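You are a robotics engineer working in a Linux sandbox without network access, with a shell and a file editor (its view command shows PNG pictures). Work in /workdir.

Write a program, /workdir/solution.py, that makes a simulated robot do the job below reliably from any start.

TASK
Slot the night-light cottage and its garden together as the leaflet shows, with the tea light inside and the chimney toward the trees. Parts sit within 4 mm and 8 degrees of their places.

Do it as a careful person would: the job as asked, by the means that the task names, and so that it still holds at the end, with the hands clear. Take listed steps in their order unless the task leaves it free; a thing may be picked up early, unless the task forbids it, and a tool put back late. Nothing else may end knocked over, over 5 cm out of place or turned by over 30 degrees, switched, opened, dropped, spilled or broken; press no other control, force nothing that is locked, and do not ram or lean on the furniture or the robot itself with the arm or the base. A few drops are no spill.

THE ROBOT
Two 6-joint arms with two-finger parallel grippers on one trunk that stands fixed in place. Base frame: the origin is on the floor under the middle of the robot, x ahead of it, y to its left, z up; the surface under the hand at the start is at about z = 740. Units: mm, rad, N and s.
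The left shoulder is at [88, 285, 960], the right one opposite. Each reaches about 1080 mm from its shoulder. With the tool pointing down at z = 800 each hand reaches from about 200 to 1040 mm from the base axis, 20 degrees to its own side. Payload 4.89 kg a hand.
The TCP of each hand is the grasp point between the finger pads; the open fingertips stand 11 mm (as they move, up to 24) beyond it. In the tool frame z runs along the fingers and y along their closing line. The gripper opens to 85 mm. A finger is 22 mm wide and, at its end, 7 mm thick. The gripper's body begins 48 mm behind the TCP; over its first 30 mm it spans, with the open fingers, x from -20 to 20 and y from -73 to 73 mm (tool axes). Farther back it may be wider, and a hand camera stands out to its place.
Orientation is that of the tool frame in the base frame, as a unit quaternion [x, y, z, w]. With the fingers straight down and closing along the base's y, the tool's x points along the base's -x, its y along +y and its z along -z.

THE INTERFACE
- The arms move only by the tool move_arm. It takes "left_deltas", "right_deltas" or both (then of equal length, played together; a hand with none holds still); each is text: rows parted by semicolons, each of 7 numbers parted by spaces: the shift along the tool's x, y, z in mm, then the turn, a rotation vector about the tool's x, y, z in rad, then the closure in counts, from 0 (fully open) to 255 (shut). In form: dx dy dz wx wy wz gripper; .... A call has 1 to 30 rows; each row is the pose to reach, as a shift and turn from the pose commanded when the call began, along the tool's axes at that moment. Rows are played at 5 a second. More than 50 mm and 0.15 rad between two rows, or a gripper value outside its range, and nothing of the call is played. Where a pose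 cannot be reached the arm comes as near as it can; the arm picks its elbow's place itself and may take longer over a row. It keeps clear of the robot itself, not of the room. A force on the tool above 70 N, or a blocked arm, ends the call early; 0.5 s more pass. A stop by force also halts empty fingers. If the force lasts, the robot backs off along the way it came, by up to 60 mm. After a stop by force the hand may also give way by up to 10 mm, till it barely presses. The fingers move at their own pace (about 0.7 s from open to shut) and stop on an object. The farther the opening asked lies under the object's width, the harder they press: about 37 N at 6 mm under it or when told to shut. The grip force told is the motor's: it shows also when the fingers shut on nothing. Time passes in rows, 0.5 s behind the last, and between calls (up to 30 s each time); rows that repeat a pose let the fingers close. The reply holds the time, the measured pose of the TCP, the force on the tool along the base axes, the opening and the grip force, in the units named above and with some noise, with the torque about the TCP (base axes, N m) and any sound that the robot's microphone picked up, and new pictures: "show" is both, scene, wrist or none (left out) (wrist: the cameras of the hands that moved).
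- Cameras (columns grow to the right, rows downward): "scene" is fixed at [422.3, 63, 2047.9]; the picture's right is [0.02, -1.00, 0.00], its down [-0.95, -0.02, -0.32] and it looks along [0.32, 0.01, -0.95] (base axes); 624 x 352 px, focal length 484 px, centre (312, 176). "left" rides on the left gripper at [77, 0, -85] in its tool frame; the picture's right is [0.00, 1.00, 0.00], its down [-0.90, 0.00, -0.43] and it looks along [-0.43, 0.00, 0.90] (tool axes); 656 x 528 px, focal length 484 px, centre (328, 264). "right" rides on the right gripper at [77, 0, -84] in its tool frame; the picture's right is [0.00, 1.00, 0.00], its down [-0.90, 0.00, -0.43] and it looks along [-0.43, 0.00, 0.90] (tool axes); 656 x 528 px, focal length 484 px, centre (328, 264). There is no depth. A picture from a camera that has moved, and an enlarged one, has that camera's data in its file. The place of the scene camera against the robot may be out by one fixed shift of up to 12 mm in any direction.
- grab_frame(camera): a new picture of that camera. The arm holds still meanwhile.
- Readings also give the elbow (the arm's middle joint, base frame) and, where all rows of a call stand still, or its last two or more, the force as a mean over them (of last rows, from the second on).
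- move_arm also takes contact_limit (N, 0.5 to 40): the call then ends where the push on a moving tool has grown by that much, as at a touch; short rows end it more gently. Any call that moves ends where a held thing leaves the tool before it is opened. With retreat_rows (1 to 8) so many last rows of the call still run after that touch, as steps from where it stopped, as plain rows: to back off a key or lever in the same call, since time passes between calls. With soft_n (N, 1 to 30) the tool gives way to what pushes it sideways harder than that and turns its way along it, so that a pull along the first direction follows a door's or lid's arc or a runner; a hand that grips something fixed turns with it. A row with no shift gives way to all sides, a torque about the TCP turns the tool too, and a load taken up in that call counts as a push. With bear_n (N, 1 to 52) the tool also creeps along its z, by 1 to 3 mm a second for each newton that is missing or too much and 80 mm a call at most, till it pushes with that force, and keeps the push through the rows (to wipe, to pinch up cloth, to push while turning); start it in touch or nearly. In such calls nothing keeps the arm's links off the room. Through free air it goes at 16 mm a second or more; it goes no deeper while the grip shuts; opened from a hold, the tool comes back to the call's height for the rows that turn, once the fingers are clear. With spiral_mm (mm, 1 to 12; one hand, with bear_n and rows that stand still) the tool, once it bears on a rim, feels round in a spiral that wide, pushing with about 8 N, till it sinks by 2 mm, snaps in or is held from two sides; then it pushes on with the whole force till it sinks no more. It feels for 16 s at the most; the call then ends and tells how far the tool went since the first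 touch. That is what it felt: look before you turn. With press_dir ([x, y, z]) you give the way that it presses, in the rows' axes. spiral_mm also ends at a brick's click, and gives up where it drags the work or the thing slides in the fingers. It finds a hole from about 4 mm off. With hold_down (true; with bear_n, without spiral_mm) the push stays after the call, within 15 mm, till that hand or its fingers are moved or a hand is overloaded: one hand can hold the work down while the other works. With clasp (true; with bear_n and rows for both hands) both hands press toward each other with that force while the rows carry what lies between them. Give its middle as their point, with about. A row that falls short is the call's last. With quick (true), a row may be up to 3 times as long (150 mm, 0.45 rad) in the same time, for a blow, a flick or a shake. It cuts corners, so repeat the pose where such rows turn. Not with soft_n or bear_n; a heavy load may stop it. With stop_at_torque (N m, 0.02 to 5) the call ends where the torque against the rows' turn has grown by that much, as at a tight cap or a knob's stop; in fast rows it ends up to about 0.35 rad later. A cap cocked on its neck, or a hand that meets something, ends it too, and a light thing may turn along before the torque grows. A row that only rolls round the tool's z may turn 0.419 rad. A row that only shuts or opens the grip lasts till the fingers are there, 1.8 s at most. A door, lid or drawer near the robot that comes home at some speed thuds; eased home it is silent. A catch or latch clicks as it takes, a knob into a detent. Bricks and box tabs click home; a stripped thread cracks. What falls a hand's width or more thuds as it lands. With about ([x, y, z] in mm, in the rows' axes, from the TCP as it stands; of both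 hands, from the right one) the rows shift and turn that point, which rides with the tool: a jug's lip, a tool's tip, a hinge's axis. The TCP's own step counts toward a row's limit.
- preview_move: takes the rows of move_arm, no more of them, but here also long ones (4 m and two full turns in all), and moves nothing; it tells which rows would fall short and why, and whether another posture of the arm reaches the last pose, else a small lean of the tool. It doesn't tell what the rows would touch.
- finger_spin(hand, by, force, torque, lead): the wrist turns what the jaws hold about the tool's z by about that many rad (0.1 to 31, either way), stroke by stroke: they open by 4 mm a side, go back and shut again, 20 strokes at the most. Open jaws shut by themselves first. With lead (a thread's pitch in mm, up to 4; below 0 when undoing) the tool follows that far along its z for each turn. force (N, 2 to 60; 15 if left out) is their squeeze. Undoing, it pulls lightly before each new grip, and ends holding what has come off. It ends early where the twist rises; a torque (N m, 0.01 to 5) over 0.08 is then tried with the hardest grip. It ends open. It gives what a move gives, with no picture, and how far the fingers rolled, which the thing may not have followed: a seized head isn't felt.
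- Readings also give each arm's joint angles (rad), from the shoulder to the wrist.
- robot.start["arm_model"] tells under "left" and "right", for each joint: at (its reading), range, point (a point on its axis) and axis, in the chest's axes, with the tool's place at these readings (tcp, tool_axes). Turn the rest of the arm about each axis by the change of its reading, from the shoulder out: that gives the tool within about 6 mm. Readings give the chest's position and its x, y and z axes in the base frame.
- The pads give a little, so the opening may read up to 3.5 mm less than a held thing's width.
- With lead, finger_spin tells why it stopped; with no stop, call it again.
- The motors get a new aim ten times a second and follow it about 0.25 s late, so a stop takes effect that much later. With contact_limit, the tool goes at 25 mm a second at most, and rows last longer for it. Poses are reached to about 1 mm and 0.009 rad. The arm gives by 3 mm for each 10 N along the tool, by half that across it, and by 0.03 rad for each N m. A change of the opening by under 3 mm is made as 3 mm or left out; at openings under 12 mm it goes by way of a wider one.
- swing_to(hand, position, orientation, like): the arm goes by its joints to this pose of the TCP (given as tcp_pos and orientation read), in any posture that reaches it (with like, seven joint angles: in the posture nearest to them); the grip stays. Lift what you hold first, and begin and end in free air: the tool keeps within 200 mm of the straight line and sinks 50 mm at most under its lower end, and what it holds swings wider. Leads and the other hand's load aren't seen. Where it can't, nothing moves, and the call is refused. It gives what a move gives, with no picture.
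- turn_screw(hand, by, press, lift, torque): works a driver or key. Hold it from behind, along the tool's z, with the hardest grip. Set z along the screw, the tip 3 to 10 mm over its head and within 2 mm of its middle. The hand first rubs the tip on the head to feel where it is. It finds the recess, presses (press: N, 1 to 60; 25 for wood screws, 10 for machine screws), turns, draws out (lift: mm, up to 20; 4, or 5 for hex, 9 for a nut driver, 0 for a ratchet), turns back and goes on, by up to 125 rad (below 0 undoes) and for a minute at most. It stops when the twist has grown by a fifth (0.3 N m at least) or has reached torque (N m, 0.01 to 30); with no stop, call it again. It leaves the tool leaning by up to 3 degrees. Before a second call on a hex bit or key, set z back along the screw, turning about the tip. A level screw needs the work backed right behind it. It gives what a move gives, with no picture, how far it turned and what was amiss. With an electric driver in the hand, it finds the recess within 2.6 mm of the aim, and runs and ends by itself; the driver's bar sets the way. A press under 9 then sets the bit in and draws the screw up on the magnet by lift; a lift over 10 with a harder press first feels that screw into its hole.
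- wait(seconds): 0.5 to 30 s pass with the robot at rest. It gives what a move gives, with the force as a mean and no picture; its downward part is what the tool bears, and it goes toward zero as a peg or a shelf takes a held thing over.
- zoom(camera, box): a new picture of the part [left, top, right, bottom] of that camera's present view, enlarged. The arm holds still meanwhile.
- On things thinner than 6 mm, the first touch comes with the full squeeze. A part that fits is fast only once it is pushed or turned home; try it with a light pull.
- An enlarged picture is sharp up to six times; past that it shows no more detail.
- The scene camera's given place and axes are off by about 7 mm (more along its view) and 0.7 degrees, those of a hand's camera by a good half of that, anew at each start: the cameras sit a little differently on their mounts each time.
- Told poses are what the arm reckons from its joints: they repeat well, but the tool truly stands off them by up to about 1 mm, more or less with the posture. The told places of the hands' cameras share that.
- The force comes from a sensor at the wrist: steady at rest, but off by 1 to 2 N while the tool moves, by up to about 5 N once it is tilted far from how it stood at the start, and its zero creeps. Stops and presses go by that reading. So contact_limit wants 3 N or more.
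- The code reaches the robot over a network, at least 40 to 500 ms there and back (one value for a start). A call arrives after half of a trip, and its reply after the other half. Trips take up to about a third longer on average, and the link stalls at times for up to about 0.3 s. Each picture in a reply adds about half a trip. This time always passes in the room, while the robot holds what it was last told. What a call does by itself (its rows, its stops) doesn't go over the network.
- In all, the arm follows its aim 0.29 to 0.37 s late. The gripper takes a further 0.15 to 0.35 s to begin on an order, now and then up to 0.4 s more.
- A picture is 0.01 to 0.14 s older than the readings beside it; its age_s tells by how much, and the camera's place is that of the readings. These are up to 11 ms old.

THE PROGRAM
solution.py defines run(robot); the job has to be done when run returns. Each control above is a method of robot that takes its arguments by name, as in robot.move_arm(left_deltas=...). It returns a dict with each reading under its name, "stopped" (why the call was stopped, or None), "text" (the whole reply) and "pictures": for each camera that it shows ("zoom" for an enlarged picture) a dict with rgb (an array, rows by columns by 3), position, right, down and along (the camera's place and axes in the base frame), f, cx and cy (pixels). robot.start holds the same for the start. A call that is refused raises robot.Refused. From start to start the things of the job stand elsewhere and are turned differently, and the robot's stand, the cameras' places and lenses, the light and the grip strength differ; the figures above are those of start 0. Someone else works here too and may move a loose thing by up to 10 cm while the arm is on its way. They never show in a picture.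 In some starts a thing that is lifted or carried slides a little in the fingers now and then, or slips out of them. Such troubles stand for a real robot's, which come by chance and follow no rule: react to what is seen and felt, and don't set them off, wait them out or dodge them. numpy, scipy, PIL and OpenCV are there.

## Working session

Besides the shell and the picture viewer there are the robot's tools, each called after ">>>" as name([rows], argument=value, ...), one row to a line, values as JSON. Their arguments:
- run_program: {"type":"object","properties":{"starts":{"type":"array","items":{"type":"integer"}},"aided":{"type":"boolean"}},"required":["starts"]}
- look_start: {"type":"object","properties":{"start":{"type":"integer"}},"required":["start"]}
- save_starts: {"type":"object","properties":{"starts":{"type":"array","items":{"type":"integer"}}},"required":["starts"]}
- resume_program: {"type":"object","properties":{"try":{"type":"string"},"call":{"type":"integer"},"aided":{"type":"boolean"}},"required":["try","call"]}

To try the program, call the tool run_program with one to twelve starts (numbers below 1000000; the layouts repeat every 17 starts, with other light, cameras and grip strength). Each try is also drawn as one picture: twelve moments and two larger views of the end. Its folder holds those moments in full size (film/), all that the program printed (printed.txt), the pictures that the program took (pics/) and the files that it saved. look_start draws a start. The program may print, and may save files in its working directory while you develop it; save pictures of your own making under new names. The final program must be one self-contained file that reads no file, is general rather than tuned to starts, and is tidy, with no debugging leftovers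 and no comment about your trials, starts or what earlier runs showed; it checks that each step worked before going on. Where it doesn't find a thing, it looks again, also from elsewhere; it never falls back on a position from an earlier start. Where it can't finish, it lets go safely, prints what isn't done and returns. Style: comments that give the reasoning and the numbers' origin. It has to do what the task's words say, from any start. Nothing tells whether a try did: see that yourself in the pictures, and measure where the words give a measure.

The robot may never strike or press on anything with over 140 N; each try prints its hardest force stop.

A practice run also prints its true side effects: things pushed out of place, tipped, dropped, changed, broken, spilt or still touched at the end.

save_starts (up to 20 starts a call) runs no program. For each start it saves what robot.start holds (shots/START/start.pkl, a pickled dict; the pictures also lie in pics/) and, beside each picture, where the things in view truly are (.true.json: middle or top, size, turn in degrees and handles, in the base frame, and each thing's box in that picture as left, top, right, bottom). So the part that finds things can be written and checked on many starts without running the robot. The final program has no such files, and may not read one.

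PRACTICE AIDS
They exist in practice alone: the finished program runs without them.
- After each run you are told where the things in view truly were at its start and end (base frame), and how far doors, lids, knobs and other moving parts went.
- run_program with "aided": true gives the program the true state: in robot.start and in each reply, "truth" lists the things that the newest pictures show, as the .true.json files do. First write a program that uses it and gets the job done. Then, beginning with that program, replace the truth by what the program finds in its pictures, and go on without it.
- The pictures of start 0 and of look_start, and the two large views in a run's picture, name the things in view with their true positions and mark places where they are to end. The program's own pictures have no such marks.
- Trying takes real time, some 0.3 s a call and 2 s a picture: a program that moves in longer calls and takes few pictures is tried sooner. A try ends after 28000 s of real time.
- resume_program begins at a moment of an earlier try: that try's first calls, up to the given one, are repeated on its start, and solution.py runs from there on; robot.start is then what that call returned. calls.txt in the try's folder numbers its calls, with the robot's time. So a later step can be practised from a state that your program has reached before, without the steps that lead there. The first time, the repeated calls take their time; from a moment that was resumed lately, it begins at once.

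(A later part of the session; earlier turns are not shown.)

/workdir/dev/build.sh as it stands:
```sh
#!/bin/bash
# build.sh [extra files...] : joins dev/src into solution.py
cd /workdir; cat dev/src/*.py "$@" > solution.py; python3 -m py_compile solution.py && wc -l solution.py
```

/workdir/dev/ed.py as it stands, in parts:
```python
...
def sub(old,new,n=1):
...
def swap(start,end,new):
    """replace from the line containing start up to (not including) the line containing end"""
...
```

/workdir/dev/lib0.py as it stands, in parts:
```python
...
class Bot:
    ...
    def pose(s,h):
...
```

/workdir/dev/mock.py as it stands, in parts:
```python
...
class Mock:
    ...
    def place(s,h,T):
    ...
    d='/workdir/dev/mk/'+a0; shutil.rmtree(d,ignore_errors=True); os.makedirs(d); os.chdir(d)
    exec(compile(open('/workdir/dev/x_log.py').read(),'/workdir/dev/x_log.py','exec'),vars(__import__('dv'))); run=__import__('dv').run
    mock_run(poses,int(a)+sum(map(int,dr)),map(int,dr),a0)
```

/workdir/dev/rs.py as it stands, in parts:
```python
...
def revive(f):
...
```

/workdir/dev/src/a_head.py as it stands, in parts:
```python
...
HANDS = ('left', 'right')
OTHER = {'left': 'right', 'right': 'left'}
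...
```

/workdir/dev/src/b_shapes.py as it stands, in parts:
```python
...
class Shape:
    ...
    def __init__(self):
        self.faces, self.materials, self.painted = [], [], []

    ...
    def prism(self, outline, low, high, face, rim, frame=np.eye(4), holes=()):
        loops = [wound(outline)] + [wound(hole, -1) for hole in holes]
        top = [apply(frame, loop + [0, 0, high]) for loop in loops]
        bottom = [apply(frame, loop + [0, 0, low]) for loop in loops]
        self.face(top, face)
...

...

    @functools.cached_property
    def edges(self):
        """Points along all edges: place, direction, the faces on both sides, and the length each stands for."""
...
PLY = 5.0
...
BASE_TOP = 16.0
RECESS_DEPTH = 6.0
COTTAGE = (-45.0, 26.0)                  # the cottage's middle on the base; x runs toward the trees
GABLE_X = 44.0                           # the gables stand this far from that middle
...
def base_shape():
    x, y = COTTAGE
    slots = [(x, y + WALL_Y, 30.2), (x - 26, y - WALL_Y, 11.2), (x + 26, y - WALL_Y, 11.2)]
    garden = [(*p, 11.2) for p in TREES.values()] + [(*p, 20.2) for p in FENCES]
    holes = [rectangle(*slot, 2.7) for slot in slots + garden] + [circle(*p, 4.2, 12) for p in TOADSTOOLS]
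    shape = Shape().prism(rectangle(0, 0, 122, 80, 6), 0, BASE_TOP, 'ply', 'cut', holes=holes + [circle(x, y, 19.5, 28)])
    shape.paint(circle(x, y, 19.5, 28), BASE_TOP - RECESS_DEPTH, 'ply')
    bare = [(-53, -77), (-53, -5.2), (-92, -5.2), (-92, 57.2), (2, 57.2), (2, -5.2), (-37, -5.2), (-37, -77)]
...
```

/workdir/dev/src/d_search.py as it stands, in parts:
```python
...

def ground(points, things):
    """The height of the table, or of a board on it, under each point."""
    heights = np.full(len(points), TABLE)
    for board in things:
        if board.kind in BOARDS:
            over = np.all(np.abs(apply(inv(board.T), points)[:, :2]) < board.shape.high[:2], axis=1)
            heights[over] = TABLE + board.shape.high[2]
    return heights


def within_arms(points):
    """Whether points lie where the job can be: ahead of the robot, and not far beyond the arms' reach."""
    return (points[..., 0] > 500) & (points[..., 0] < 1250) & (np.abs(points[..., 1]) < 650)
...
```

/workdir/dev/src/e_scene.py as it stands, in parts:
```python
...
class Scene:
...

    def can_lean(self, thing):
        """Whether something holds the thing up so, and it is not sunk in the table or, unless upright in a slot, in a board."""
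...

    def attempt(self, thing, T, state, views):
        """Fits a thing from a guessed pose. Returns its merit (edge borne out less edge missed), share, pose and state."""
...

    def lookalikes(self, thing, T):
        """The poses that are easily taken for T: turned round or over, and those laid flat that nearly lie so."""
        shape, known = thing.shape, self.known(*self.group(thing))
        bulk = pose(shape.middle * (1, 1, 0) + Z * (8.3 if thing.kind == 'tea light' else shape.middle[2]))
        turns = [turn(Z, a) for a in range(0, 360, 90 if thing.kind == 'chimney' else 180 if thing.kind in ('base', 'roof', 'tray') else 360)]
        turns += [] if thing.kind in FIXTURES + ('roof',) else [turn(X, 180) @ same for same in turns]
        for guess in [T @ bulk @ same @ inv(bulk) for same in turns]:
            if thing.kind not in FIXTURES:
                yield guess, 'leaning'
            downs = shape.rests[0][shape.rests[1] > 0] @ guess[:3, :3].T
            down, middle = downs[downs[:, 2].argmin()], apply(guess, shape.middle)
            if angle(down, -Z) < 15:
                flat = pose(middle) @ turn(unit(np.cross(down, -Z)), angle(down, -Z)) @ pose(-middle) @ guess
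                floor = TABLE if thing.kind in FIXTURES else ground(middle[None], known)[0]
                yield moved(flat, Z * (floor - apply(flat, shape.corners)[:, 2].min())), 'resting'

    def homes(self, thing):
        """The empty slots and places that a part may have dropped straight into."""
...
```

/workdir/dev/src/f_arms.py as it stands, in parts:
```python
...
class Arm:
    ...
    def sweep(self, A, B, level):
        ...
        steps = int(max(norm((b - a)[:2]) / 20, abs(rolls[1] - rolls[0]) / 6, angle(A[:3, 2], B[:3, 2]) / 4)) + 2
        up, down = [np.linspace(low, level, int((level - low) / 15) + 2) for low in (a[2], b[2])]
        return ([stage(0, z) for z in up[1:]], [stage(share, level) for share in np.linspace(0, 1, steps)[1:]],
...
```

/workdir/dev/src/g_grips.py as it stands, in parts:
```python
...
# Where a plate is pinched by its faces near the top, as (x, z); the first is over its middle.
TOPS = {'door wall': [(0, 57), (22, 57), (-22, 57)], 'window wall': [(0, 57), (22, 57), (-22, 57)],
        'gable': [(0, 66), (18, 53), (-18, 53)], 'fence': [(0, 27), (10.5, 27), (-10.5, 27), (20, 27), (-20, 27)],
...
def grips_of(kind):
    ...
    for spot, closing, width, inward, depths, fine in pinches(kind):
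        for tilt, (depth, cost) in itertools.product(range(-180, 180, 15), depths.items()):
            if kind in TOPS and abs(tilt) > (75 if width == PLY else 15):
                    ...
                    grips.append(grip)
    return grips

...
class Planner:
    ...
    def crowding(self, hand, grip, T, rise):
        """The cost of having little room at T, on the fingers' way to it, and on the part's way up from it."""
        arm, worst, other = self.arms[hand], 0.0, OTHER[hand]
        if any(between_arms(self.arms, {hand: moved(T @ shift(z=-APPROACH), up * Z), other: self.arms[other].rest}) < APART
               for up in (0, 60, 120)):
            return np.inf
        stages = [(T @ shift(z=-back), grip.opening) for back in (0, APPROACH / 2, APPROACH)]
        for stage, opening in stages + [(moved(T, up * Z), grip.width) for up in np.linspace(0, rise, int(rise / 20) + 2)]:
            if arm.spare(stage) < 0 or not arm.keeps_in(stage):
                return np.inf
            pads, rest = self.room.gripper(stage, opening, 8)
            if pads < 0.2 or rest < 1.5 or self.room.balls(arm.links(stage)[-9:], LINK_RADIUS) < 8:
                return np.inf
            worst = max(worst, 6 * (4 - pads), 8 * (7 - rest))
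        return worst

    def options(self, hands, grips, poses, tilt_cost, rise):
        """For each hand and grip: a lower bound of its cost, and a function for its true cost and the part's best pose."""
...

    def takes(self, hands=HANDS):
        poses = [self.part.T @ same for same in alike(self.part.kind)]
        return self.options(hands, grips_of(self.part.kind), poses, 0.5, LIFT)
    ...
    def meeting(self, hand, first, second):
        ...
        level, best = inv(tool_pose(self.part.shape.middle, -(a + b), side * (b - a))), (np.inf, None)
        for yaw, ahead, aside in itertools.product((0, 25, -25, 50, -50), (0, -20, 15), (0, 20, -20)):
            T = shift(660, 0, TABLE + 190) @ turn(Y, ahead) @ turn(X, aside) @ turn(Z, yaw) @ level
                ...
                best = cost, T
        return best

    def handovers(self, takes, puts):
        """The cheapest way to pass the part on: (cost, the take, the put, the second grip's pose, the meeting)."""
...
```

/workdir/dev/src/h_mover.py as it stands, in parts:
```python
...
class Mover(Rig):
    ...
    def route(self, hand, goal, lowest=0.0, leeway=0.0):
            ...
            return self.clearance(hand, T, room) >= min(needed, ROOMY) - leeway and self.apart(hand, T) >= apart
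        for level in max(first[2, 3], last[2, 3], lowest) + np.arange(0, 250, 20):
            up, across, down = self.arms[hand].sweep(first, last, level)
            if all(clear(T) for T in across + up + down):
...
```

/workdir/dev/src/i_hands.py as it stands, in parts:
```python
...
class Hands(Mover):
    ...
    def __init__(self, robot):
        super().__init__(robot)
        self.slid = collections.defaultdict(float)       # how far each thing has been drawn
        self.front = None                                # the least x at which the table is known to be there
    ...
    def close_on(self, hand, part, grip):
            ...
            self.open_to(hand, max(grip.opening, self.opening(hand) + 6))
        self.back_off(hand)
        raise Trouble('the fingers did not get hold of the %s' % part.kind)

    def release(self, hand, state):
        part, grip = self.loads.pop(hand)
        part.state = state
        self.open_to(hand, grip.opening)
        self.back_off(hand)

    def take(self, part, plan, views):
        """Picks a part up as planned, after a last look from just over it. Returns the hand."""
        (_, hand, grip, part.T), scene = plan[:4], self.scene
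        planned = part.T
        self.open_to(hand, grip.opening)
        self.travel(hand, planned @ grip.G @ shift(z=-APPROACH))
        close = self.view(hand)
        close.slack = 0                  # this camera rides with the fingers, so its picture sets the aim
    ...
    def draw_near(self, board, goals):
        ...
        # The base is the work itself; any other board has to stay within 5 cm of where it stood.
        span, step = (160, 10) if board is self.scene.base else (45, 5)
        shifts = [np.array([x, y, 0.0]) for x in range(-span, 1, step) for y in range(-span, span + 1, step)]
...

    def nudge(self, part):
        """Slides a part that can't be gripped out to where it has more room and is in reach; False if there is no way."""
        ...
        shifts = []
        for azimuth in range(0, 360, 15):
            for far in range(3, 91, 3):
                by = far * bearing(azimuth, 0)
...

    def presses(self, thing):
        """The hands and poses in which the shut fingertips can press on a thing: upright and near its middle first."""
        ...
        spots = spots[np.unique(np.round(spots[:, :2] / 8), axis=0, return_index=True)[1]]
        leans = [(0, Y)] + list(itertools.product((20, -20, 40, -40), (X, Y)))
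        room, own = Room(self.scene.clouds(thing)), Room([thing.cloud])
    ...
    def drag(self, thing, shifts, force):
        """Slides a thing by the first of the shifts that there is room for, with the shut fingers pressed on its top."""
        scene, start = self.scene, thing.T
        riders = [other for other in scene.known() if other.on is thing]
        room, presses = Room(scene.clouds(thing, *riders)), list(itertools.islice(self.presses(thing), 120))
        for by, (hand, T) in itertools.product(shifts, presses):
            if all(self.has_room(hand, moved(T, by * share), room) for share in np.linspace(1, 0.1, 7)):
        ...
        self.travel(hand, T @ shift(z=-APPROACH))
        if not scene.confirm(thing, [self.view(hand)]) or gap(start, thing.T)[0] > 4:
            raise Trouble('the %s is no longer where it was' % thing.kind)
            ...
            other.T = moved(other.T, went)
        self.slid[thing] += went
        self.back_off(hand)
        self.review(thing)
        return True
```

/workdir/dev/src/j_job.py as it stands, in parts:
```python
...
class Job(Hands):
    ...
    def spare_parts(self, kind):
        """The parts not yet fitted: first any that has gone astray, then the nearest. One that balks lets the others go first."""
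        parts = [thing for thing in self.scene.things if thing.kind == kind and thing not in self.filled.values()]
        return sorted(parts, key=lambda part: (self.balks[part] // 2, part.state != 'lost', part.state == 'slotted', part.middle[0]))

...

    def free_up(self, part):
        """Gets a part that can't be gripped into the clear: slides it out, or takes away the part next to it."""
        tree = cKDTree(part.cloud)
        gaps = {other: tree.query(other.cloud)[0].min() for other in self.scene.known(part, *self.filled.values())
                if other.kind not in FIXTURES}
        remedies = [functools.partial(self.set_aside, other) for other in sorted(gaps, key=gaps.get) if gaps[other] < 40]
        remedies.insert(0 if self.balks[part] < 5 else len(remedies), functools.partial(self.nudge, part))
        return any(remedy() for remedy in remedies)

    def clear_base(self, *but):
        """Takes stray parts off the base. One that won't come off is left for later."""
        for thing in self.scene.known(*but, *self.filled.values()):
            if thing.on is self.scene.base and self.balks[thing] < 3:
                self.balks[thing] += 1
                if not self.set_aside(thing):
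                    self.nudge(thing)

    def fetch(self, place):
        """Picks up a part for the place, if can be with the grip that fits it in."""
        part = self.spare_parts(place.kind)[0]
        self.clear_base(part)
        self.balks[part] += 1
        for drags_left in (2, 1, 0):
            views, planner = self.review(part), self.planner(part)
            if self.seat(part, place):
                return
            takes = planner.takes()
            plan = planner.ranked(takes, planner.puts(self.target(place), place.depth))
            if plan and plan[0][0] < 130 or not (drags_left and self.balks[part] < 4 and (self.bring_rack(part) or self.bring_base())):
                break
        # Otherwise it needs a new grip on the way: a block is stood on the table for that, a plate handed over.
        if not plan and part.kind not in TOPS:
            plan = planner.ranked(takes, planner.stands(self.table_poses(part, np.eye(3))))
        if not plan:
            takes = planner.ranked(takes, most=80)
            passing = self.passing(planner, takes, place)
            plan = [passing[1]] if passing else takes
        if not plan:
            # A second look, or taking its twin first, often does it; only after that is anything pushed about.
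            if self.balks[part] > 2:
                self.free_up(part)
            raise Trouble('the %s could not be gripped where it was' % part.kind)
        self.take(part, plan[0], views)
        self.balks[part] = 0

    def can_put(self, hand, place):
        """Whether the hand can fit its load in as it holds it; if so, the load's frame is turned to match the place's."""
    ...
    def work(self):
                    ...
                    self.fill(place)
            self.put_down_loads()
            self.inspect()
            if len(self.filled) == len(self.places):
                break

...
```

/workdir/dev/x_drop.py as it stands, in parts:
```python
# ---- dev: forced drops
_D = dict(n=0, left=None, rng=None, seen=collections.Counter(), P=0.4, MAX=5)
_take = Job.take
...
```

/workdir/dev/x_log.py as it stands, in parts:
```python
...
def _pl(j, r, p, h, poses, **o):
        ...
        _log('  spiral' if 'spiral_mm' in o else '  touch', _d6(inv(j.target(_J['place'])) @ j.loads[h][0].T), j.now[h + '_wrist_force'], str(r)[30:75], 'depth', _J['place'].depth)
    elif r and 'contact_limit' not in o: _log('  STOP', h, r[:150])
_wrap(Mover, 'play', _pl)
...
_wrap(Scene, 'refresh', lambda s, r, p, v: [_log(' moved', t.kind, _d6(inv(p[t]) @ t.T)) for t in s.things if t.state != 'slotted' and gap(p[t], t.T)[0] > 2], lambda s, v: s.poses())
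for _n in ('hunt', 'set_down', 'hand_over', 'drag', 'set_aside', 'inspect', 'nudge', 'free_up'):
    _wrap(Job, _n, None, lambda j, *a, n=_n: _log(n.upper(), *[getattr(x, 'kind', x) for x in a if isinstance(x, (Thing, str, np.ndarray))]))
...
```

View /workdir/dev/a.png

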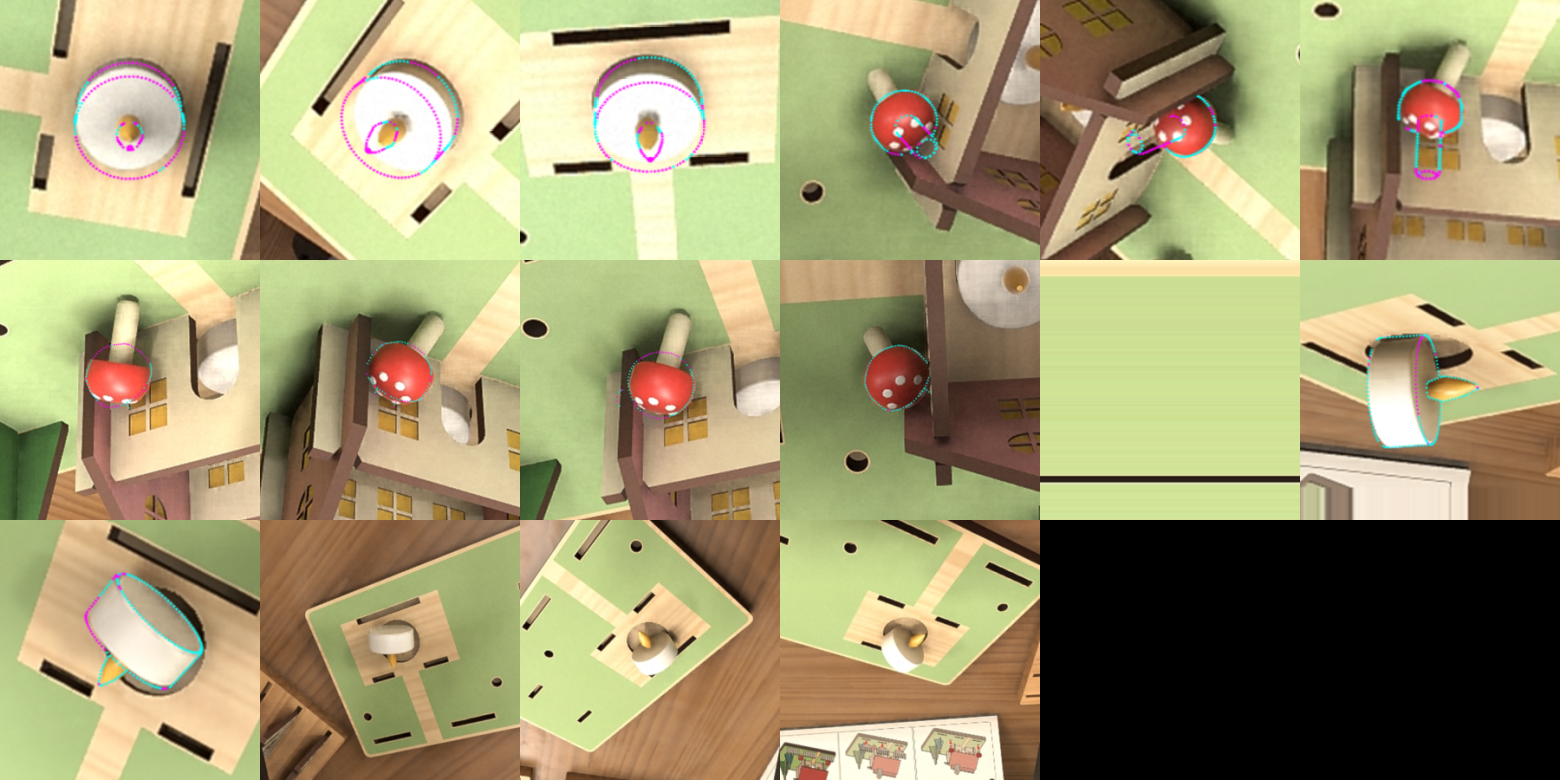

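```bash
cd /workdir/dev; cat > t1.py <<'E'
from rs import *
j,vs,t=revive('../runs/017_start76/find_0055.pkl'); S=j.scene
for T in S.homes(t):
    r=S.attempt(t,T,'leaning',vs); print(r[:2],t.middle,angle(t.T[:3,2],Z),S.can_lean(t), fit(vs,S.known(),[t],[],(1,)))
    t.T=T; print(t.middle,fit(vs,S.known(),[t],[],(1,)))
    print(fit(vs,S.known(),[t],[floating(t,6,15)],(3,1.5,1)),t.middle)
E
python3 t1.py
```

```text
(np.float64(327.0079419264056), np.float64(0.9179994390137702)) [708.78  22.32 765.54] 0.6415334228339142 True [(np.float64(0.9051344304052784), np.float64(458.6071108455481))]
[708.13  23.48 767.  ] [(np.float64(0.7382866029656113), np.float64(459.01612159425065))]
[(np.float64(0.9173449823004495), np.float64(461.0104053321264))] [708.78  22.32 765.54]
```

```bash
cd /workdir/dev; cat > t1.py <<'E'
from rs import *
j,vs,t=revive('../runs/017_start76/find_0055.pkl'); S=j.scene
old=Scene.attempt
def att(s,*a):
    r=old(s,*a); print(a[2],apply(a[1],t.shape.middle),'->',np.round(r[:2],2),t.middle,round(angle(t.T[:3,2],Z)),S.can_lean(t),t.cloud[:,2].min().round(1)); return r
Scene.attempt=att
t.state='lost'; t.T=moved(t.T,58*Z)
print(S.find(t,vs,np.r_[t.middle[:2],756],250),t.state,t.middle)
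E
python3 t1.py; grep -c homes ../runs/017_start76/solution.py
```

```text
resting [706.36  23.09 773.02] -> [383.95   0.81] [709.37  23.11 773.02] 0 True 756.0
resting [706.91  23.07 773.02] -> [385.22   0.81] [709.38  23.11 773.02] 0 True 756.0
resting [707.06  23.87 773.02] -> [379.61   0.81] [709.37  23.13 773.02] 0 True 756.0
resting [706.42  22.38 773.02] -> [383.68   0.81] [709.36  23.12 773.02] 0 True 756.0
resting [707.56  24.02 773.02] -> [391.28   0.82] [709.36  23.12 773.02] 0 True 756.0
resting [710.03  22.96 773.02] -> [390.01   0.81] [709.39  23.13 773.02] 0 True 756.0
leaning [700.85  24.41 764.82] -> [-484.99    0.  ] [701.91  24.31 761.97] 138 False 749.7
leaning [709.87  29.75 760.11] -> [-365.56    0.  ] [709.34  27.64 753.  ] 135 False 740.0
leaning [700.33  24.04 767.64] -> [-388.37    0.  ] [701.91  24.64 763.17] 59 False 738.5
leaning [709.37  23.12 831.02] -> [-510.18    0.  ] [709.21  23.17 831.24] 11 False 811.1
leaning [708.13  23.48 767.  ] -> [327.01   0.92] [708.78  22.32 765.54] 1 True 748.3
leaning [709.36  23.12 773.02] -> [325.42   0.92] [708.78  22.31 765.58] 1 True 748.4
resting [709.36  23.12 773.02] -> [390.9    0.82] [709.37  23.12 773.02] 0 True 756.0
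leaning [709.36  23.12 755.62] -> [-455.45    0.  ] [708.64  22.4  750.67] 178 False 733.7
resting [709.36  23.12 773.02] -> [-268.43    0.29] [709.57  23.23 773.02] 180 False 756.0
True resting [709.36  23.12 773.02]
5
```

```bash
cd /workdir/dev; cat > e1.py <<'E'
from ed import *
# recess
swap("def ground(points, things):","def within_arms(",'''def ground(points, things):
    """The height of the table, or of a board on it, under each point."""
    heights = np.full(len(points), TABLE)
    for board in things:
        if board.kind in BOARDS:
            local = apply(inv(board.T), points)[:, :2]
            heights[np.all(np.abs(local) < board.shape.high[:2], axis=1)] = TABLE + board.shape.high[2]
            heights[(norm(local - COTTAGE, axis=1) < RECESS_RADIUS) & (board.kind == 'base')] -= RECESS_DEPTH
    return heights


''')
sub("RECESS_DEPTH = 6.0\n","RECESS_RADIUS, RECESS_DEPTH = 19.5, 6.0\n")
sub("holes=holes + [circle(x, y, 19.5, 28)])\n    shape.paint(circle(x, y, 19.5, 28), BASE_TOP","holes=holes + [recess])\n    shape.paint(recess, BASE_TOP")
sub("    x, y = COTTAGE\n    slots =","    x, y = COTTAGE\n    recess = circle(x, y, RECESS_RADIUS, 28)\n    slots =")
# solids
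sub("self.faces, self.materials, self.painted = [], [], []","self.faces, self.materials, self.painted, self.prisms = [], [], [], []")
sub("        top = [apply(frame, loop + [0, 0, high]) for loop in loops]\n","        self.prisms.append((frame, [loop[:, :2].astype(np.float32) for loop in loops], low, high))\n        top = [apply(frame, loop + [0, 0, high]) for loop in loops]\n")
sub('''    @functools.cached_property
    def edges(self):''','''    def swallows(self, points, depth):
        """Whether any of the points lies deeper than so inside one of its prisms."""
        for frame, (outline, *holes), low, high in self.prisms:
            local = apply(inv(frame), points)
            between_faces = np.abs(local[:, 2] - (low + high) / 2) < (high - low) / 2 - depth
            for p in local[between_faces, :2].tolist():
                if cv2.pointPolygonTest(outline, p, True) > depth and all(cv2.pointPolygonTest(hole, p, True) < -depth for hole in holes):
                    return True
        return False

    @functools.cached_property
    def edges(self):''')
swap("    def can_lean(self, thing):","    def attempt(",'''    def sunk(self, thing, T, depth=2.2):
        """Whether a thing at T would be sunk in the table or in another thing."""
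        cloud = apply(T, thing.shape.cloud)
        return cloud[:, 2].min() < TABLE - depth or any(
            other.shape.swallows(apply(inv(other.T), cloud), depth) for other in self.known(thing, self.leaflet)
            if norm(other.middle - cloud[0]) < other.shape.radius + 2 * thing.shape.radius)

    def can_lean(self, thing):
        """Whether something holds the thing up so, without its being sunk in anything."""
        return not self.sunk(thing, thing.T) and cKDTree(thing.cloud).query(np.vstack(self.clouds(thing) + [Z]))[0].min() < 6

    def laid_flat(self, thing, T):
        """The pose T tipped on to the nearest side that it can lie on, on what is under it; and the angle of that tip."""
        shape = thing.shape
        downs = shape.rests[0][shape.rests[1] > 0] @ T[:3, :3].T
        down, middle = downs[downs[:, 2].argmin()], apply(T, shape.middle)
        flat = pose(middle) @ turn(unit(np.cross(down, -Z)), angle(down, -Z)) @ pose(-middle) @ T
        floor = TABLE if thing.kind in FIXTURES else ground(middle[None], self.known(thing))[0]
        return moved(flat, Z * (floor - apply(flat, shape.corners)[:, 2].min())), angle(down, -Z)

''')
swap("    def lookalikes(self, thing, T):","    def homes(",'''    def lookalikes(self, thing, T):
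        """The poses that are easily taken for T: turned round or over, and those laid flat that nearly lie so."""
        kind, shape = thing.kind, thing.shape
        bulk = pose(shape.middle * (1, 1, 0) + Z * {'tea light': 8.3, 'toadstool': 25}.get(kind, shape.middle[2]))
        turns = [turn(Z, a) for a in range(0, 360, 90 if kind == 'chimney' else 180 if kind in ('base', 'roof', 'tray') else 360)]
        turns += [] if kind in FIXTURES + ('roof',) else [turn(X, 180) @ same for same in turns]
        if kind == 'toadstool':          # its cap is nearly a ball, so the stalk may point anywhere
            turns += [turn(Z, 137.5 * k) @ turn(X, np.degrees(np.arccos(1 - (k + 0.5) / 30))) for k in range(60)]
        for guess in [T @ bulk @ same @ inv(bulk) for same in turns]:
            if kind not in FIXTURES and not self.sunk(thing, guess, 6):
                yield guess, 'leaning'
            flat, tip = self.laid_flat(thing, guess)
            if tip < 15 and gap(flat, guess)[0] < 25:
                yield flat, 'resting'

''')
# tilted edge grips
swap("        for tilt, (depth, cost) in itertools.product(range(-180","    return grips",'''        by_edges = kind in TOPS and width != PLY
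        for tilt, (depth, cost) in itertools.product(range(-180, 180, 15), depths.items()):
            if kind in TOPS and abs(tilt) > (30 if by_edges else 75):
                continue
            for sense in (1,) if kind in ROUND else (1, -1):
                G = tool_pose(spot, inward, sense * closing)
                if by_edges:             # a tilted pad holds by its lower corner alone, which is less sure
                    G = G @ shift(z=depth) @ turn(Y, tilt) @ shift(11 * np.sign(tilt), 0, -fingertip(width))
                else:
                    G = G @ turn(Y, tilt) @ shift(z=depth - fingertip(width))
                grip = Grip(G, width, cost + by_edges * abs(tilt), fine)
                if min(part.gripper(G, width + 2, 4) + part.gripper(G @ shift(z=-20), grip.opening, 4)) > 0.4:
                    grips.append(grip)
''')
swap("        arm, worst, other = self.arms[hand], 0.0, OTHER[hand]","    def options(",'''        arm, worst, other = self.arms[hand], 0.0, OTHER[hand]
        stages = [(T @ shift(z=-back), grip.opening) for back in (0, APPROACH / 2, APPROACH)]
        for stage, opening in stages + [(moved(T, up * Z), grip.width) for up in np.linspace(0, rise, int(rise / 20) + 2)]:
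            pads, rest = self.room.gripper(stage, opening, 8)
            if (pads < 0.2 or rest < 1.5 or arm.spare(stage) < 0 or not arm.keeps_in(stage)
                    or self.room.balls(arm.links(stage)[-9:], LINK_RADIUS) < 8):
                return np.inf
            worst = max(worst, 6 * (4 - pads), 8 * (7 - rest))
        waiting = [moved(stages[-1][0], up * Z) for up in (0, 60, 120)]
        return worst if all(between_arms(self.arms, {hand: T, other: self.arms[other].rest}) >= APART for T in waiting) else np.inf

''')
sub('''    def takes(self, hands=HANDS):
        poses = [self.part.T @ same for same in alike(self.part.kind)]''','''    def takes(self, hands=HANDS, T=None):
        poses = [(self.part.T if T is None else T) @ same for same in alike(self.part.kind)]''')
swap("    def nudge(self, part):","    def presses(",'''    def ways_out(self, part):
        """The straight shifts that a part has room for: those after which it could be gripped, best first, and the others."""
        scene, planner, cloud = self.scene, self.planner(part), part.cloud[::2]
        others = np.vstack(scene.clouds(part))
        tree = cKDTree(others[others[:, 2] > cloud[:, 2].min() + 2.5])   # what it lies on is not in its way

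        def rubbing(by):
            return np.sum(tree.query(cloud + by, distance_upper_bound=3)[0] < 3)
        shifts, good = [], []
        for azimuth, far in itertools.product(range(0, 360, 15), [range(3, 151, 3)]):
            for by in np.outer(far, bearing(azimuth, 0)):
                if rubbing(by) > 1.2 * rubbing(0) + 2 or by[0] < 0 and cloud[:, 0].min() + by[0] < self.front + 10:
                    break
                shifts += [by] * (round(norm(by)) in (15, 27, 42, 60, 81, 111, 150))
        for by in sorted(shifts, key=norm):
            T = scene.laid_flat(part, moved(part.T, by))[0]
            plan = len(good) < 20 and not scene.sunk(part, T) and planner.ranked(planner.takes(T=T))
            if plan:
                good.append((plan[0][0] + 0.15 * norm(by), by + 4 * unit(by)))       # the part trails the fingers by about 4 mm
        return [by for _, by in sorted(good, key=lambda entry: entry[0])], sorted(shifts, key=lambda by: -norm(by) * self.rng.random())

''')
sub('''        for azimuth, far in itertools.product(range(0, 360, 15), [range(3, 151, 3)]):
            for by in np.outer(far, bearing(azimuth, 0)):''','''        for azimuth in range(0, 360, 15):
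            for by in np.outer(range(3, 151, 3), bearing(azimuth, 0)):''')
sub("itertools.product((20, -20, 40, -40), (X, Y))","itertools.product((20, -20, 40, -40, 58, -58), (X, Y))")
sub("for by, (hand, T) in itertools.product(shifts, presses):","for by, (hand, T) in itertools.product(shifts[:20], presses):")
swap("    def free_up(self, part):","        # Otherwise it needs a new grip",'''    def free_up(self, part):
        """Gets a part that can't be gripped into the clear: slides it out under a light press, or takes its neighbour away."""
        tree, (good, others) = cKDTree(part.cloud), self.ways_out(part) if part.state != 'slotted' else ([], [])
        gaps = {other: tree.query(other.cloud)[0].min() for other in self.scene.known(part, *self.filled.values())
                if other.kind not in FIXTURES}
        remedies = [functools.partial(self.drag, part, good, 6)]
        remedies += [functools.partial(self.set_aside, other) for other in sorted(gaps, key=gaps.get) if gaps[other] < 30]
        remedies += [functools.partial(self.drag, part, others, 6)]
        if self.balks[part] > 4:         # the likeliest remedy has had its chance
            self.rng.shuffle(remedies)
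        return any(remedy() for remedy in remedies)

    def clear_base(self, *but):
        """Takes stray parts off the base, before more are fitted round them. One that won't come off is left for later."""
        for thing in self.scene.known(*but, *self.filled.values()):
            while thing.on is self.scene.base and self.balks[thing] < 5:
                self.balks[thing] += 1
                if not self.set_aside(thing):
                    self.free_up(thing)

    def fetch(self, place):
        """Picks up a part for the place, if can be with the grip that fits it in."""
        part = self.spare_parts(place.kind)[0]
        self.clear_base(part)
        self.balks[part] += 1
        balks = self.balks[part]
        for drags_left in (2, 1, 0):
            views, planner = self.review(part), self.planner(part)
            if self.seat(part, place):
                return
            takes = planner.takes()
            plan = planner.ranked(takes, planner.puts(self.target(place), place.depth), most=balks ** 2)
            if plan and plan[0][0] < 130 or not (drags_left and balks < 4 and (self.bring_rack(part) or self.bring_base())):
                break
''')
swap("        # Otherwise it needs a new grip","    def can_put(",'''        # Otherwise it needs a new grip on the way: a block is stood on the table for that, a plate handed over.
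        if not plan and part.kind not in TOPS:
            plan = planner.ranked(takes, planner.stands(self.table_poses(part, np.eye(3))), most=balks ** 2)
        if not plan:
            takes = planner.ranked(takes, most=80)
            passing = self.passing(planner, takes, place)
            plan = [passing[1]] if passing else takes[:balks ** 2]
        # A part is only pushed about after a second look, or after several grips have failed.
        if balks > 1 and (not plan or balks % 4 == 0) and self.free_up(part):
            return
        if not plan:
            raise Trouble('the %s could not be gripped where it was' % part.kind)
        self.take(part, plan[-1], views)         # each new attempt takes a grip from farther down the list
        self.balks[part] = 0

''')
sub("(self.balks[part] // 2, part.state != 'lost'","(self.balks[part] // 8, part.state != 'lost'")
sub("first any that has gone astray, then the nearest. One that balks lets the others go first.","first any that has gone astray, unless it keeps balking, then the nearest.")
# meeting
swap("        for yaw, ahead, aside in itertools.product((0, 25","        return best\n\n    def handovers",'''        # Farther out is better, for a part that slips there stays on the table.
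        for x, yaw, ahead, aside in itertools.product((750, 705, 660), (0, 25, -25, 50, -50), (0, -20, 15), (0, 20, -20)):
            T = shift(x, 0, TABLE + 190) @ turn(Y, ahead) @ turn(X, aside) @ turn(Z, yaw) @ level
            stages = [(hand, T @ first), (OTHER[hand], T @ second)]
            cost = sum(self.strain(who, tool, 0.1) + self.strain(who, tool @ shift(z=-80), 0.1) for who, tool in stages) / 2
            cost += 0.25 * (750 - x)
            if (cost < best[0] and all(min(self.room.gripper(tool, 85)) > 20 for _, tool in stages)
                    and self.room.balls(apply(T, self.part.shape.cloud)) > 20 and between_arms(self.arms, dict(stages), False) > APART):
                best = cost, T
''')
E
python3 e1.py; sed -i "s/'inspect', 'nudge', 'free_up')/'inspect', 'free_up')/" x_log.py; sed -n '/def meeting/,/def handovers/p' src/g_grips.py | tail -16
cat > t1.py <<'E'
from rs import *
for r,n in ((76,55),(76,501),(76,509),(76,513),(76,521)):
    j,vs,t=revive('../runs/017_start%d/find_%04d.pkl'%(r,n)); S=j.scene; t0=time.time()
    if n==55: t.state='lost'; t.T=moved(t.T,50*Z)
    print(r,n,S.find(t,vs,t.middle,60),t.state,t.middle,t.T[:3,2],round(time.time()-t0))
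for r,n,k in ((82,180,'window wall'),(82,243,'window wall'),(81,472,'fence'),(77,238,'gable'),(68,227,'gable')):
    j,_,_=revive('../runs/017_start%d/trouble_%04d.pkl'%(r,n)); p=stray(j,k); t0=time.time(); P=j.planner(p)
    now=[(round(e[0]),e[1],round(angle((e[3]@e[2].G)[:3,2],-Z))) for e in P.ranked(P.takes(),most=1)]
    g,o=j.ways_out(p); print(r,n,now,len(g),len(o),[tuple(map(int,b[:2])) for b in g[:5]],round(time.time()-t0))
E
python3 t1.py
```

```text
        if not 40 < angle(a, b) < 140:
            return np.inf, None
        # Both tools lean alike from their own sides, then the pair is turned and tipped until both arms are at ease.
        level, best = inv(tool_pose(self.part.shape.middle, -(a + b), side * (b - a))), (np.inf, None)
        # Farther out is better, for a part that slips there stays on the table.
        for x, yaw, ahead, aside in itertools.product((750, 705, 660), (0, 25, -25, 50, -50), (0, -20, 15), (0, 20, -20)):
            T = shift(x, 0, TABLE + 190) @ turn(Y, ahead) @ turn(X, aside) @ turn(Z, yaw) @ level
            stages = [(hand, T @ first), (OTHER[hand], T @ second)]
            cost = sum(self.strain(who, tool, 0.1) + self.strain(who, tool @ shift(z=-80), 0.1) for who, tool in stages) / 2
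            cost += 0.25 * (750 - x)
            if (cost < best[0] and all(min(self.room.gripper(tool, 85)) > 20 for _, tool in stages)
                    and self.room.balls(apply(T, self.part.shape.cloud)) > 20 and between_arms(self.arms, dict(stages), False) > APART):
                best = cost, T
        return best

    def handovers(self, takes, puts):
76 55 True resting [709.01  22.43 767.02] [ 0. -0.  1.] 2
76 501 True leaning [729.17 -26.11 772.04] [0.45 0.25 0.86] 30
76 509 True leaning [729.16 -26.32 772.14] [0.45 0.25 0.86] 20
76 513 True leaning [729.31 -26.48 772.14] [0.45 0.25 0.86] 17
76 521 True leaning [729.09 -26.31 772.25] [0.45 0.25 0.86] 20
82 180 [] 4 28 [(26, -15), (31, 0), (29, -8), (39, -23)] 0
82 243 [] 9 38 [(0, 19), (0, 31), (4, 18), (8, 29), (9, 16)] 0
81 472 [] 5 26 [(-16, -9), (-15, -26), (-18, -4), (-19, 0), (-11, 44)] 3
77 238 [] 20 96 [(-82, 21), (-21, 82), (0, 64), (-8, 29), (0, 85)] 1
68 227 [] 20 84 [(13, -13), (16, -9), (18, -4), (19, 0), (18, 4)] 1
```

```bash
cd /workdir/dev; cat > e1.py <<'E'
from ed import *
sub('''        shifts, good = [], []
        for azimuth in range(0, 360, 15):
            for by in np.outer(range(3, 151, 3), bearing(azimuth, 0)):''','''        # On a board the way is kept short, in case the board comes along.
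        shifts, good, farthest = [], [], 150 if part.on is None and part.state == 'resting' else 42
        for azimuth in range(0, 360, 15):
            for by in np.outer(range(3, farthest + 1, 3), bearing(azimuth, 0)):''')
sub("part, good, 6)","part, good, 10)"); sub("part, others, 6)","part, others, 10)")
sub("        scene, start = self.scene, thing.T\n","        scene, before = self.scene, self.scene.poses()\n")
sub("or gap(start, thing.T)[0] > 4:","or gap(before[thing], thing.T)[0] > 4:")
sub('''        self.slid[thing] += went
        self.back_off(hand)
        self.review(thing)
        return True
''','''        self.back_off(hand)
        try:
            self.review(thing)
        finally:
            for other in scene.known():
                self.slid[other] += (other.T - before[other])[:3, 3] * (1, 1, 0)
        return True

    def put_back_boards(self):
        """Slides back any rack that has come near the 5 cm by which it may be out of place."""
        for board in self.scene.known(self.scene.base):
            if board.kind in BOARDS and norm(self.slid[board]) > 45:
                self.review(board)
                backs = [-share * self.slid[board] for share in (0.8, 0.5, 0.25)]
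                self.drag(board, [by for by in backs if not self.in_the_way(board, by, 4)], 30)
''')
sub("# how far each thing has been drawn","# how far the robot has slid each thing")
sub("            self.put_down_loads()\n            self.inspect()","            self.put_down_loads()\n            with contextlib.suppress(Trouble):\n                self.put_back_boards()\n            self.inspect()")
sub("span, step = (160, 10) if board is self.scene.base else (45, 5)","span, step = (160, 10) if board is self.scene.base else (45, 5)")
E
python3 e1.py; python3 - <<'E'
s=open('/workdir/dev/x_log.py').read()
s=s.replace("    elif r and 'contact_limit' not in o:","    elif not j.loads and j.counts[h] == 255 and ('bear_n' in o or 'contact_limit' in o): _log('  press' if 'bear_n' in o else '  tap', 'off', (j.tool(h) - poses[-1])[:3, 3], 'lean %d' % angle(j.tool(h)[:3, 2], -Z), j.now[h + '_wrist_force'], str(r)[:60])\n    elif r and 'contact_limit' not in o:")
open('/workdir/dev/x_log.py','w').write(s)
s=open('/workdir/dev/x_drop.py').read()
s=s.replace("P=0.4, MAX=5","P=0.45, MAX=7").replace("> 1100","> 1300")
open('/workdir/dev/x_drop.py','w').write(s)
E
(OMP_NUM_THREADS=1 python3 mock.py 57,3,4,7,9 2>&1 | tail -18 | cut -c1-400) & (OMP_NUM_THREADS=1 python3 mock.py 61,4,6,9,14 2>&1 | tail -18 | cut -c1-400); wait;  ./build.sh dev/x_log.py dev/x_drop.py
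```

```text
   MOCK fell window wall [1053.  231.  876.] tilt 89 None
window wall: the window wall slipped out of the fingers
   MOCK drag base [-0. 70. -0.]
window wall: the window wall could not be gripped where it was
   MOCK HIT left window wall [-2.8  0.4]
   MOCK drag window wall [-77. 133.  -0.]
   MOCK fell window wall [ 789. -159.  919.] tilt 90 None
window wall: the window wall slipped out of the fingers
window wall: the window wall could not be gripped where it was
   MOCK HIT right window wall [-3.1  1. ]
   MOCK drag window wall [ -8. -30.  -0.]
   MOCK fell gable [923. 129. 885.] tilt 90 wall rack
outer gable: the gable slipped out of the fingers
   MOCK drag wall rack [-40.  -5.  -0.]
   MOCK fell chimney [ 896. -124.  904.] tilt 90 None
chimney: the chimney slipped out of the fingers
Done: all parts were seen in their places.
61,4,6,9,14 tetL22 HO dolL24 wilL39 hunt:window wall DR:base DR:window wall wilL46 HO hunt:window wall DR:window wall wilR42 HO gaeL55 hunt:gable DR:wall rack gaeL41 HO gaeL32 rofL9 chyR20 HO hunt:chimney chyR30 HO temR58 grmR11 tenR18 grnR21 tolL57 tolR99 feeR42 feeR35 feeR38 | in 16 {('window wall', 6), ('window wall', 4)} calls 516 pics 229 sim 1518s cpu 280s
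   MOCK drag base [-60. -30.   0.]
   MOCK fell window wall [965.  71. 855.] tilt 90 None
window wall: the window wall slipped out of the fingers
   MOCK fell window wall [922.  71. 860.] tilt 89 None
window wall: the window wall slipped out of the fingers
window wall: the window wall could not be gripped where it was
   MOCK HIT left window wall [-3.1  1. ]
   MOCK drag window wall [-0. 31.  0.]
   MOCK fell gable [888. 228. 887.] tilt 90 wall rack
outer gable: the gable slipped out of the fingers
   MOCK drag wall rack [-35.   5.  -0.]
   MOCK fell gable [933. 101. 860.] tilt 90 None
outer gable: the gable slipped out of the fingers
teal crown: the right hand has no clear way
teal crown: the right hand has no clear way
teal crown: the right hand has no clear way
Done: all parts were seen in their places.
57,3,4,7,9 DR:base tetR8 dolL7 wilL9 hunt:window wall wilL66 HO hunt:window wall DR:window wall wilL73 HO gaeL6 hunt:gable DR:wall rack gaeL44 HO hunt:gable gaeL74 HO gaeL11 rofL4 chyR72 SD chyR7 temR58 grmR38 tenR16 SD tenR45 HO grnR19 tolL33 tolL41 feeR38 feeR31 feeR38 | in 16 {('window wall', 4)} calls 521 pics 226 sim 1539s cpu 285s
2328 solution.py
```

```bash
cd /workdir/dev; sed -n '/= teal crown/,+9p' mk/57,3,4,7,9/log.txt | cut -c1-200; f=$(ls mk/57,3,4,7,9/trouble_*.pkl | tail -1); cat > t1.py <<E
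from rs import *
j,_,_=revive('$f'); h='right'; part,grip=j.loads[h]; pl=[p for p in j.places if p.kind==part.kind][0]
goal=j.over(h,pl,pl.depth+HOVER); A=j.arms[h]
print('tool',j.tool(h)[:3,3],j.tool(h)[:3,2],A.spare(j.tool(h)),A.roll(j.tool(h)),'goal',goal[:3,3],goal[:3,2],A.spare(goal),A.roll(goal),'left',j.tool('left')[:3,3])
room=Room(j.scene.clouds(part)+[j.hand_cloud('left')])
for lv in (880,920,960,1000,1060):
    up,ac,dn=A.sweep(j.tool(h),goal,max(lv,goal[2,3]))
    print(lv,[int(j.clearance(h,T,room)) for T in up],[int(j.clearance(h,T,room)) for T in ac],[int(j.clearance(h,T,room)) for T in dn],int(min(j.apart(h,T) for T in up+ac+dn)))
E
python3 t1.py
```

```text
1063 #505 ===== teal crown
1073 #508 take teal crown slotted [ 937.2 -231.3  779.8] tilt 1 right cost 16 tool tilt 1 w 5.0
1083 #513  closed 5.1 off [0.3 0.1 0.3] [0, 0, 0]
1085 #514 TROUBLE in travel the right hand has no clear way 1.00/96 | None [np.float64(85.1), np.float64(5.1)]
1085 #514 TROUBLE in travel the right hand has no clear way 1.00/96 | None [np.float64(85.1), np.float64(5.1)]
1085 #514 TROUBLE in travel the right hand has no clear way 1.00/96 | None [np.float64(85.1), np.float64(5.1)]
1085 #514 SET_DOWN right
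1114 #524  find teal crown True resting [ -0.4   0.  -32.9] tilt 89
1114 #524  moved base [ 2.2 -2.2 -0.   0.   0.   0. ]
1114 #524  moved teal crown [   5.1   34.6    2.1   -9.7 -122.7  122.7]
tool [ 937.58 -231.77  834.57] [-0.  0. -1.] 16.473516213864855 -76.09366385291347 goal [804.97 -99.74 885.5 ] [-0.01  0.   -1.  ] 92.41859005534673 4.442144467534312 left [ 803.79 -154.57  910.59]
880 [18, 30, 30, 30] [30, 30, 30, 30, 30, 19, 7, -3, -7, -7, -14, -15, -20, -29] [-29] -32
920 [20, 30, 30, 30, 30, 30] [30, 30, 30, 30, 30, 30, 24, 13, 3, -5, -10, -13, -9, -13] [-17, -22, -29] -32
960 [20, 30, 30, 30, 30, 30, 30, 30, 30] [30, 30, 30, 30, 30, 25, 18, 18, 14, 10, -1, -3, -13, -9] [-14, -10, -13, -20, -29] -32
1000 [19, 30, 30, 30, 30, 30, 30, 30, 30, 30, 30, 30] [30, 30, 30, 30, 30, 30, 30, 28, 22, 16, 9, 0, 0, -7] [-13, -13, -11, -13, -12, -13, -20, -29] -32
1060 [20, 30, 30, 30, 30, 30, 30, 30, 30, 30, 30, 30, 30, 30, 30, 30] [30, 30, 30, 30, 30, 30, 30, 30, 30, 25, 15, 11, 5, 1] [1, 1, -1, -5, -12, -13, -10, -14, -11, -13, -20, -29] -32
```

```bash
cd /workdir/dev; cat >> t1.py <<E
h='left'; A=j.arms[h]; room=Room(j.scene.clouds()+[j.hand_cloud('right')]); print(j.apart(h,j.tool(h)),j.apart(h,j.tool(h),True),j.tool(h)[:3,2],A.roll(j.tool(h)))
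for lv in (1040,1100,1200):
    up,ac,dn=A.sweep(j.tool(h),A.rest,lv)
    print(lv,[int(j.clearance(h,T,room)) for T in up],[int(j.clearance(h,T,room)) for T in ac][:12],[int(j.apart(h,T)) for T in up],[int(j.apart(h,T)) for T in ac][:12])
print([j.route(h,A.rest,0,l) is not None for l in (0,4,10)])
E
python3 t1.py | tail -5
```

```text
60.4346718994729 39.513566137023844 [ 0.56 -0.32 -0.76] 0.33896126338598015
1040 [30, 30, 30, 30, 30, 30, 30, 30, 30] [30, 30, 30, 30, 30, 30, 30, 30, 30, 30, 30, 30] [51, 43, 36, 27, 18, 10, 3, -2, -5] [13, 33, 52, 71, 91, 110, 130, 149, 169, 184, 189, 196]
1100 [30, 30, 30, 30, 30, 30, 30, 30, 30, 30, 30, 30, 30] [30, 30, 30, 30, 30, 30, 30, 30, 30, 30, 30, 30] [51, 43, 36, 27, 18, 9, 2, -2, -5, -7, -6, -3, 1] [19, 38, 57, 76, 95, 114, 134, 153, 172, 191, 196, 202]
1200 [30, 30, 30, 30, 30, 30, 30, 30, 30, 30, 30, 30, 30, 30, 30, 30, 30, 30, 30, 30] [30, 30, 30, 30, 30, 30, 30, 30, 30, 30, 30, 30] [51, 43, 36, 27, 18, 10, 3, -2, -5, -7, -6, -3, 1, 7, 15, 24, 34, 44, 56, 68] [80, 93, 107, 122, 138, 154, 170, 187, 205, 222, 228, 232]
[False, False, False]
```

```bash
cd /workdir/dev; cat > e1.py <<'E'
from ed import *
sub("int((level - low) / 15) + 2) for low in (a[2], b[2])]","int(abs(level - end) / 15) + 2) for end in (a[2], b[2])]")
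sub("up, down = [np.linspace(low, level,","up, down = [np.linspace(end, level,")
sub('''        for level in max(first[2, 3], last[2, 3], lowest) + np.arange(0, 250, 20):
''','''        # It crosses as high as the higher end or more; failing that, as when the other arm is overhead, as the lower end.
        low, high = sorted(np.maximum((first[2, 3], last[2, 3]), lowest))
        for level in [*(high + np.arange(0, 250, 20)), low]:
''')
sub('''        self.open_to(hand, grip.opening)
        self.travel(hand, planned @ grip.G @ shift(z=-APPROACH))
''','''        if self.apart(hand, planned @ grip.G, True) < 3 * APART:
            self.park(OTHER[hand])
        self.open_to(hand, grip.opening)
        self.travel(hand, planned @ grip.G @ shift(z=-APPROACH))
''')
E
python3 e1.py; python3 t1.py | tail -1; ./build.sh dev/x_log.py dev/x_drop.py
```

```text
[True, True, True]
2332 solution.py
```

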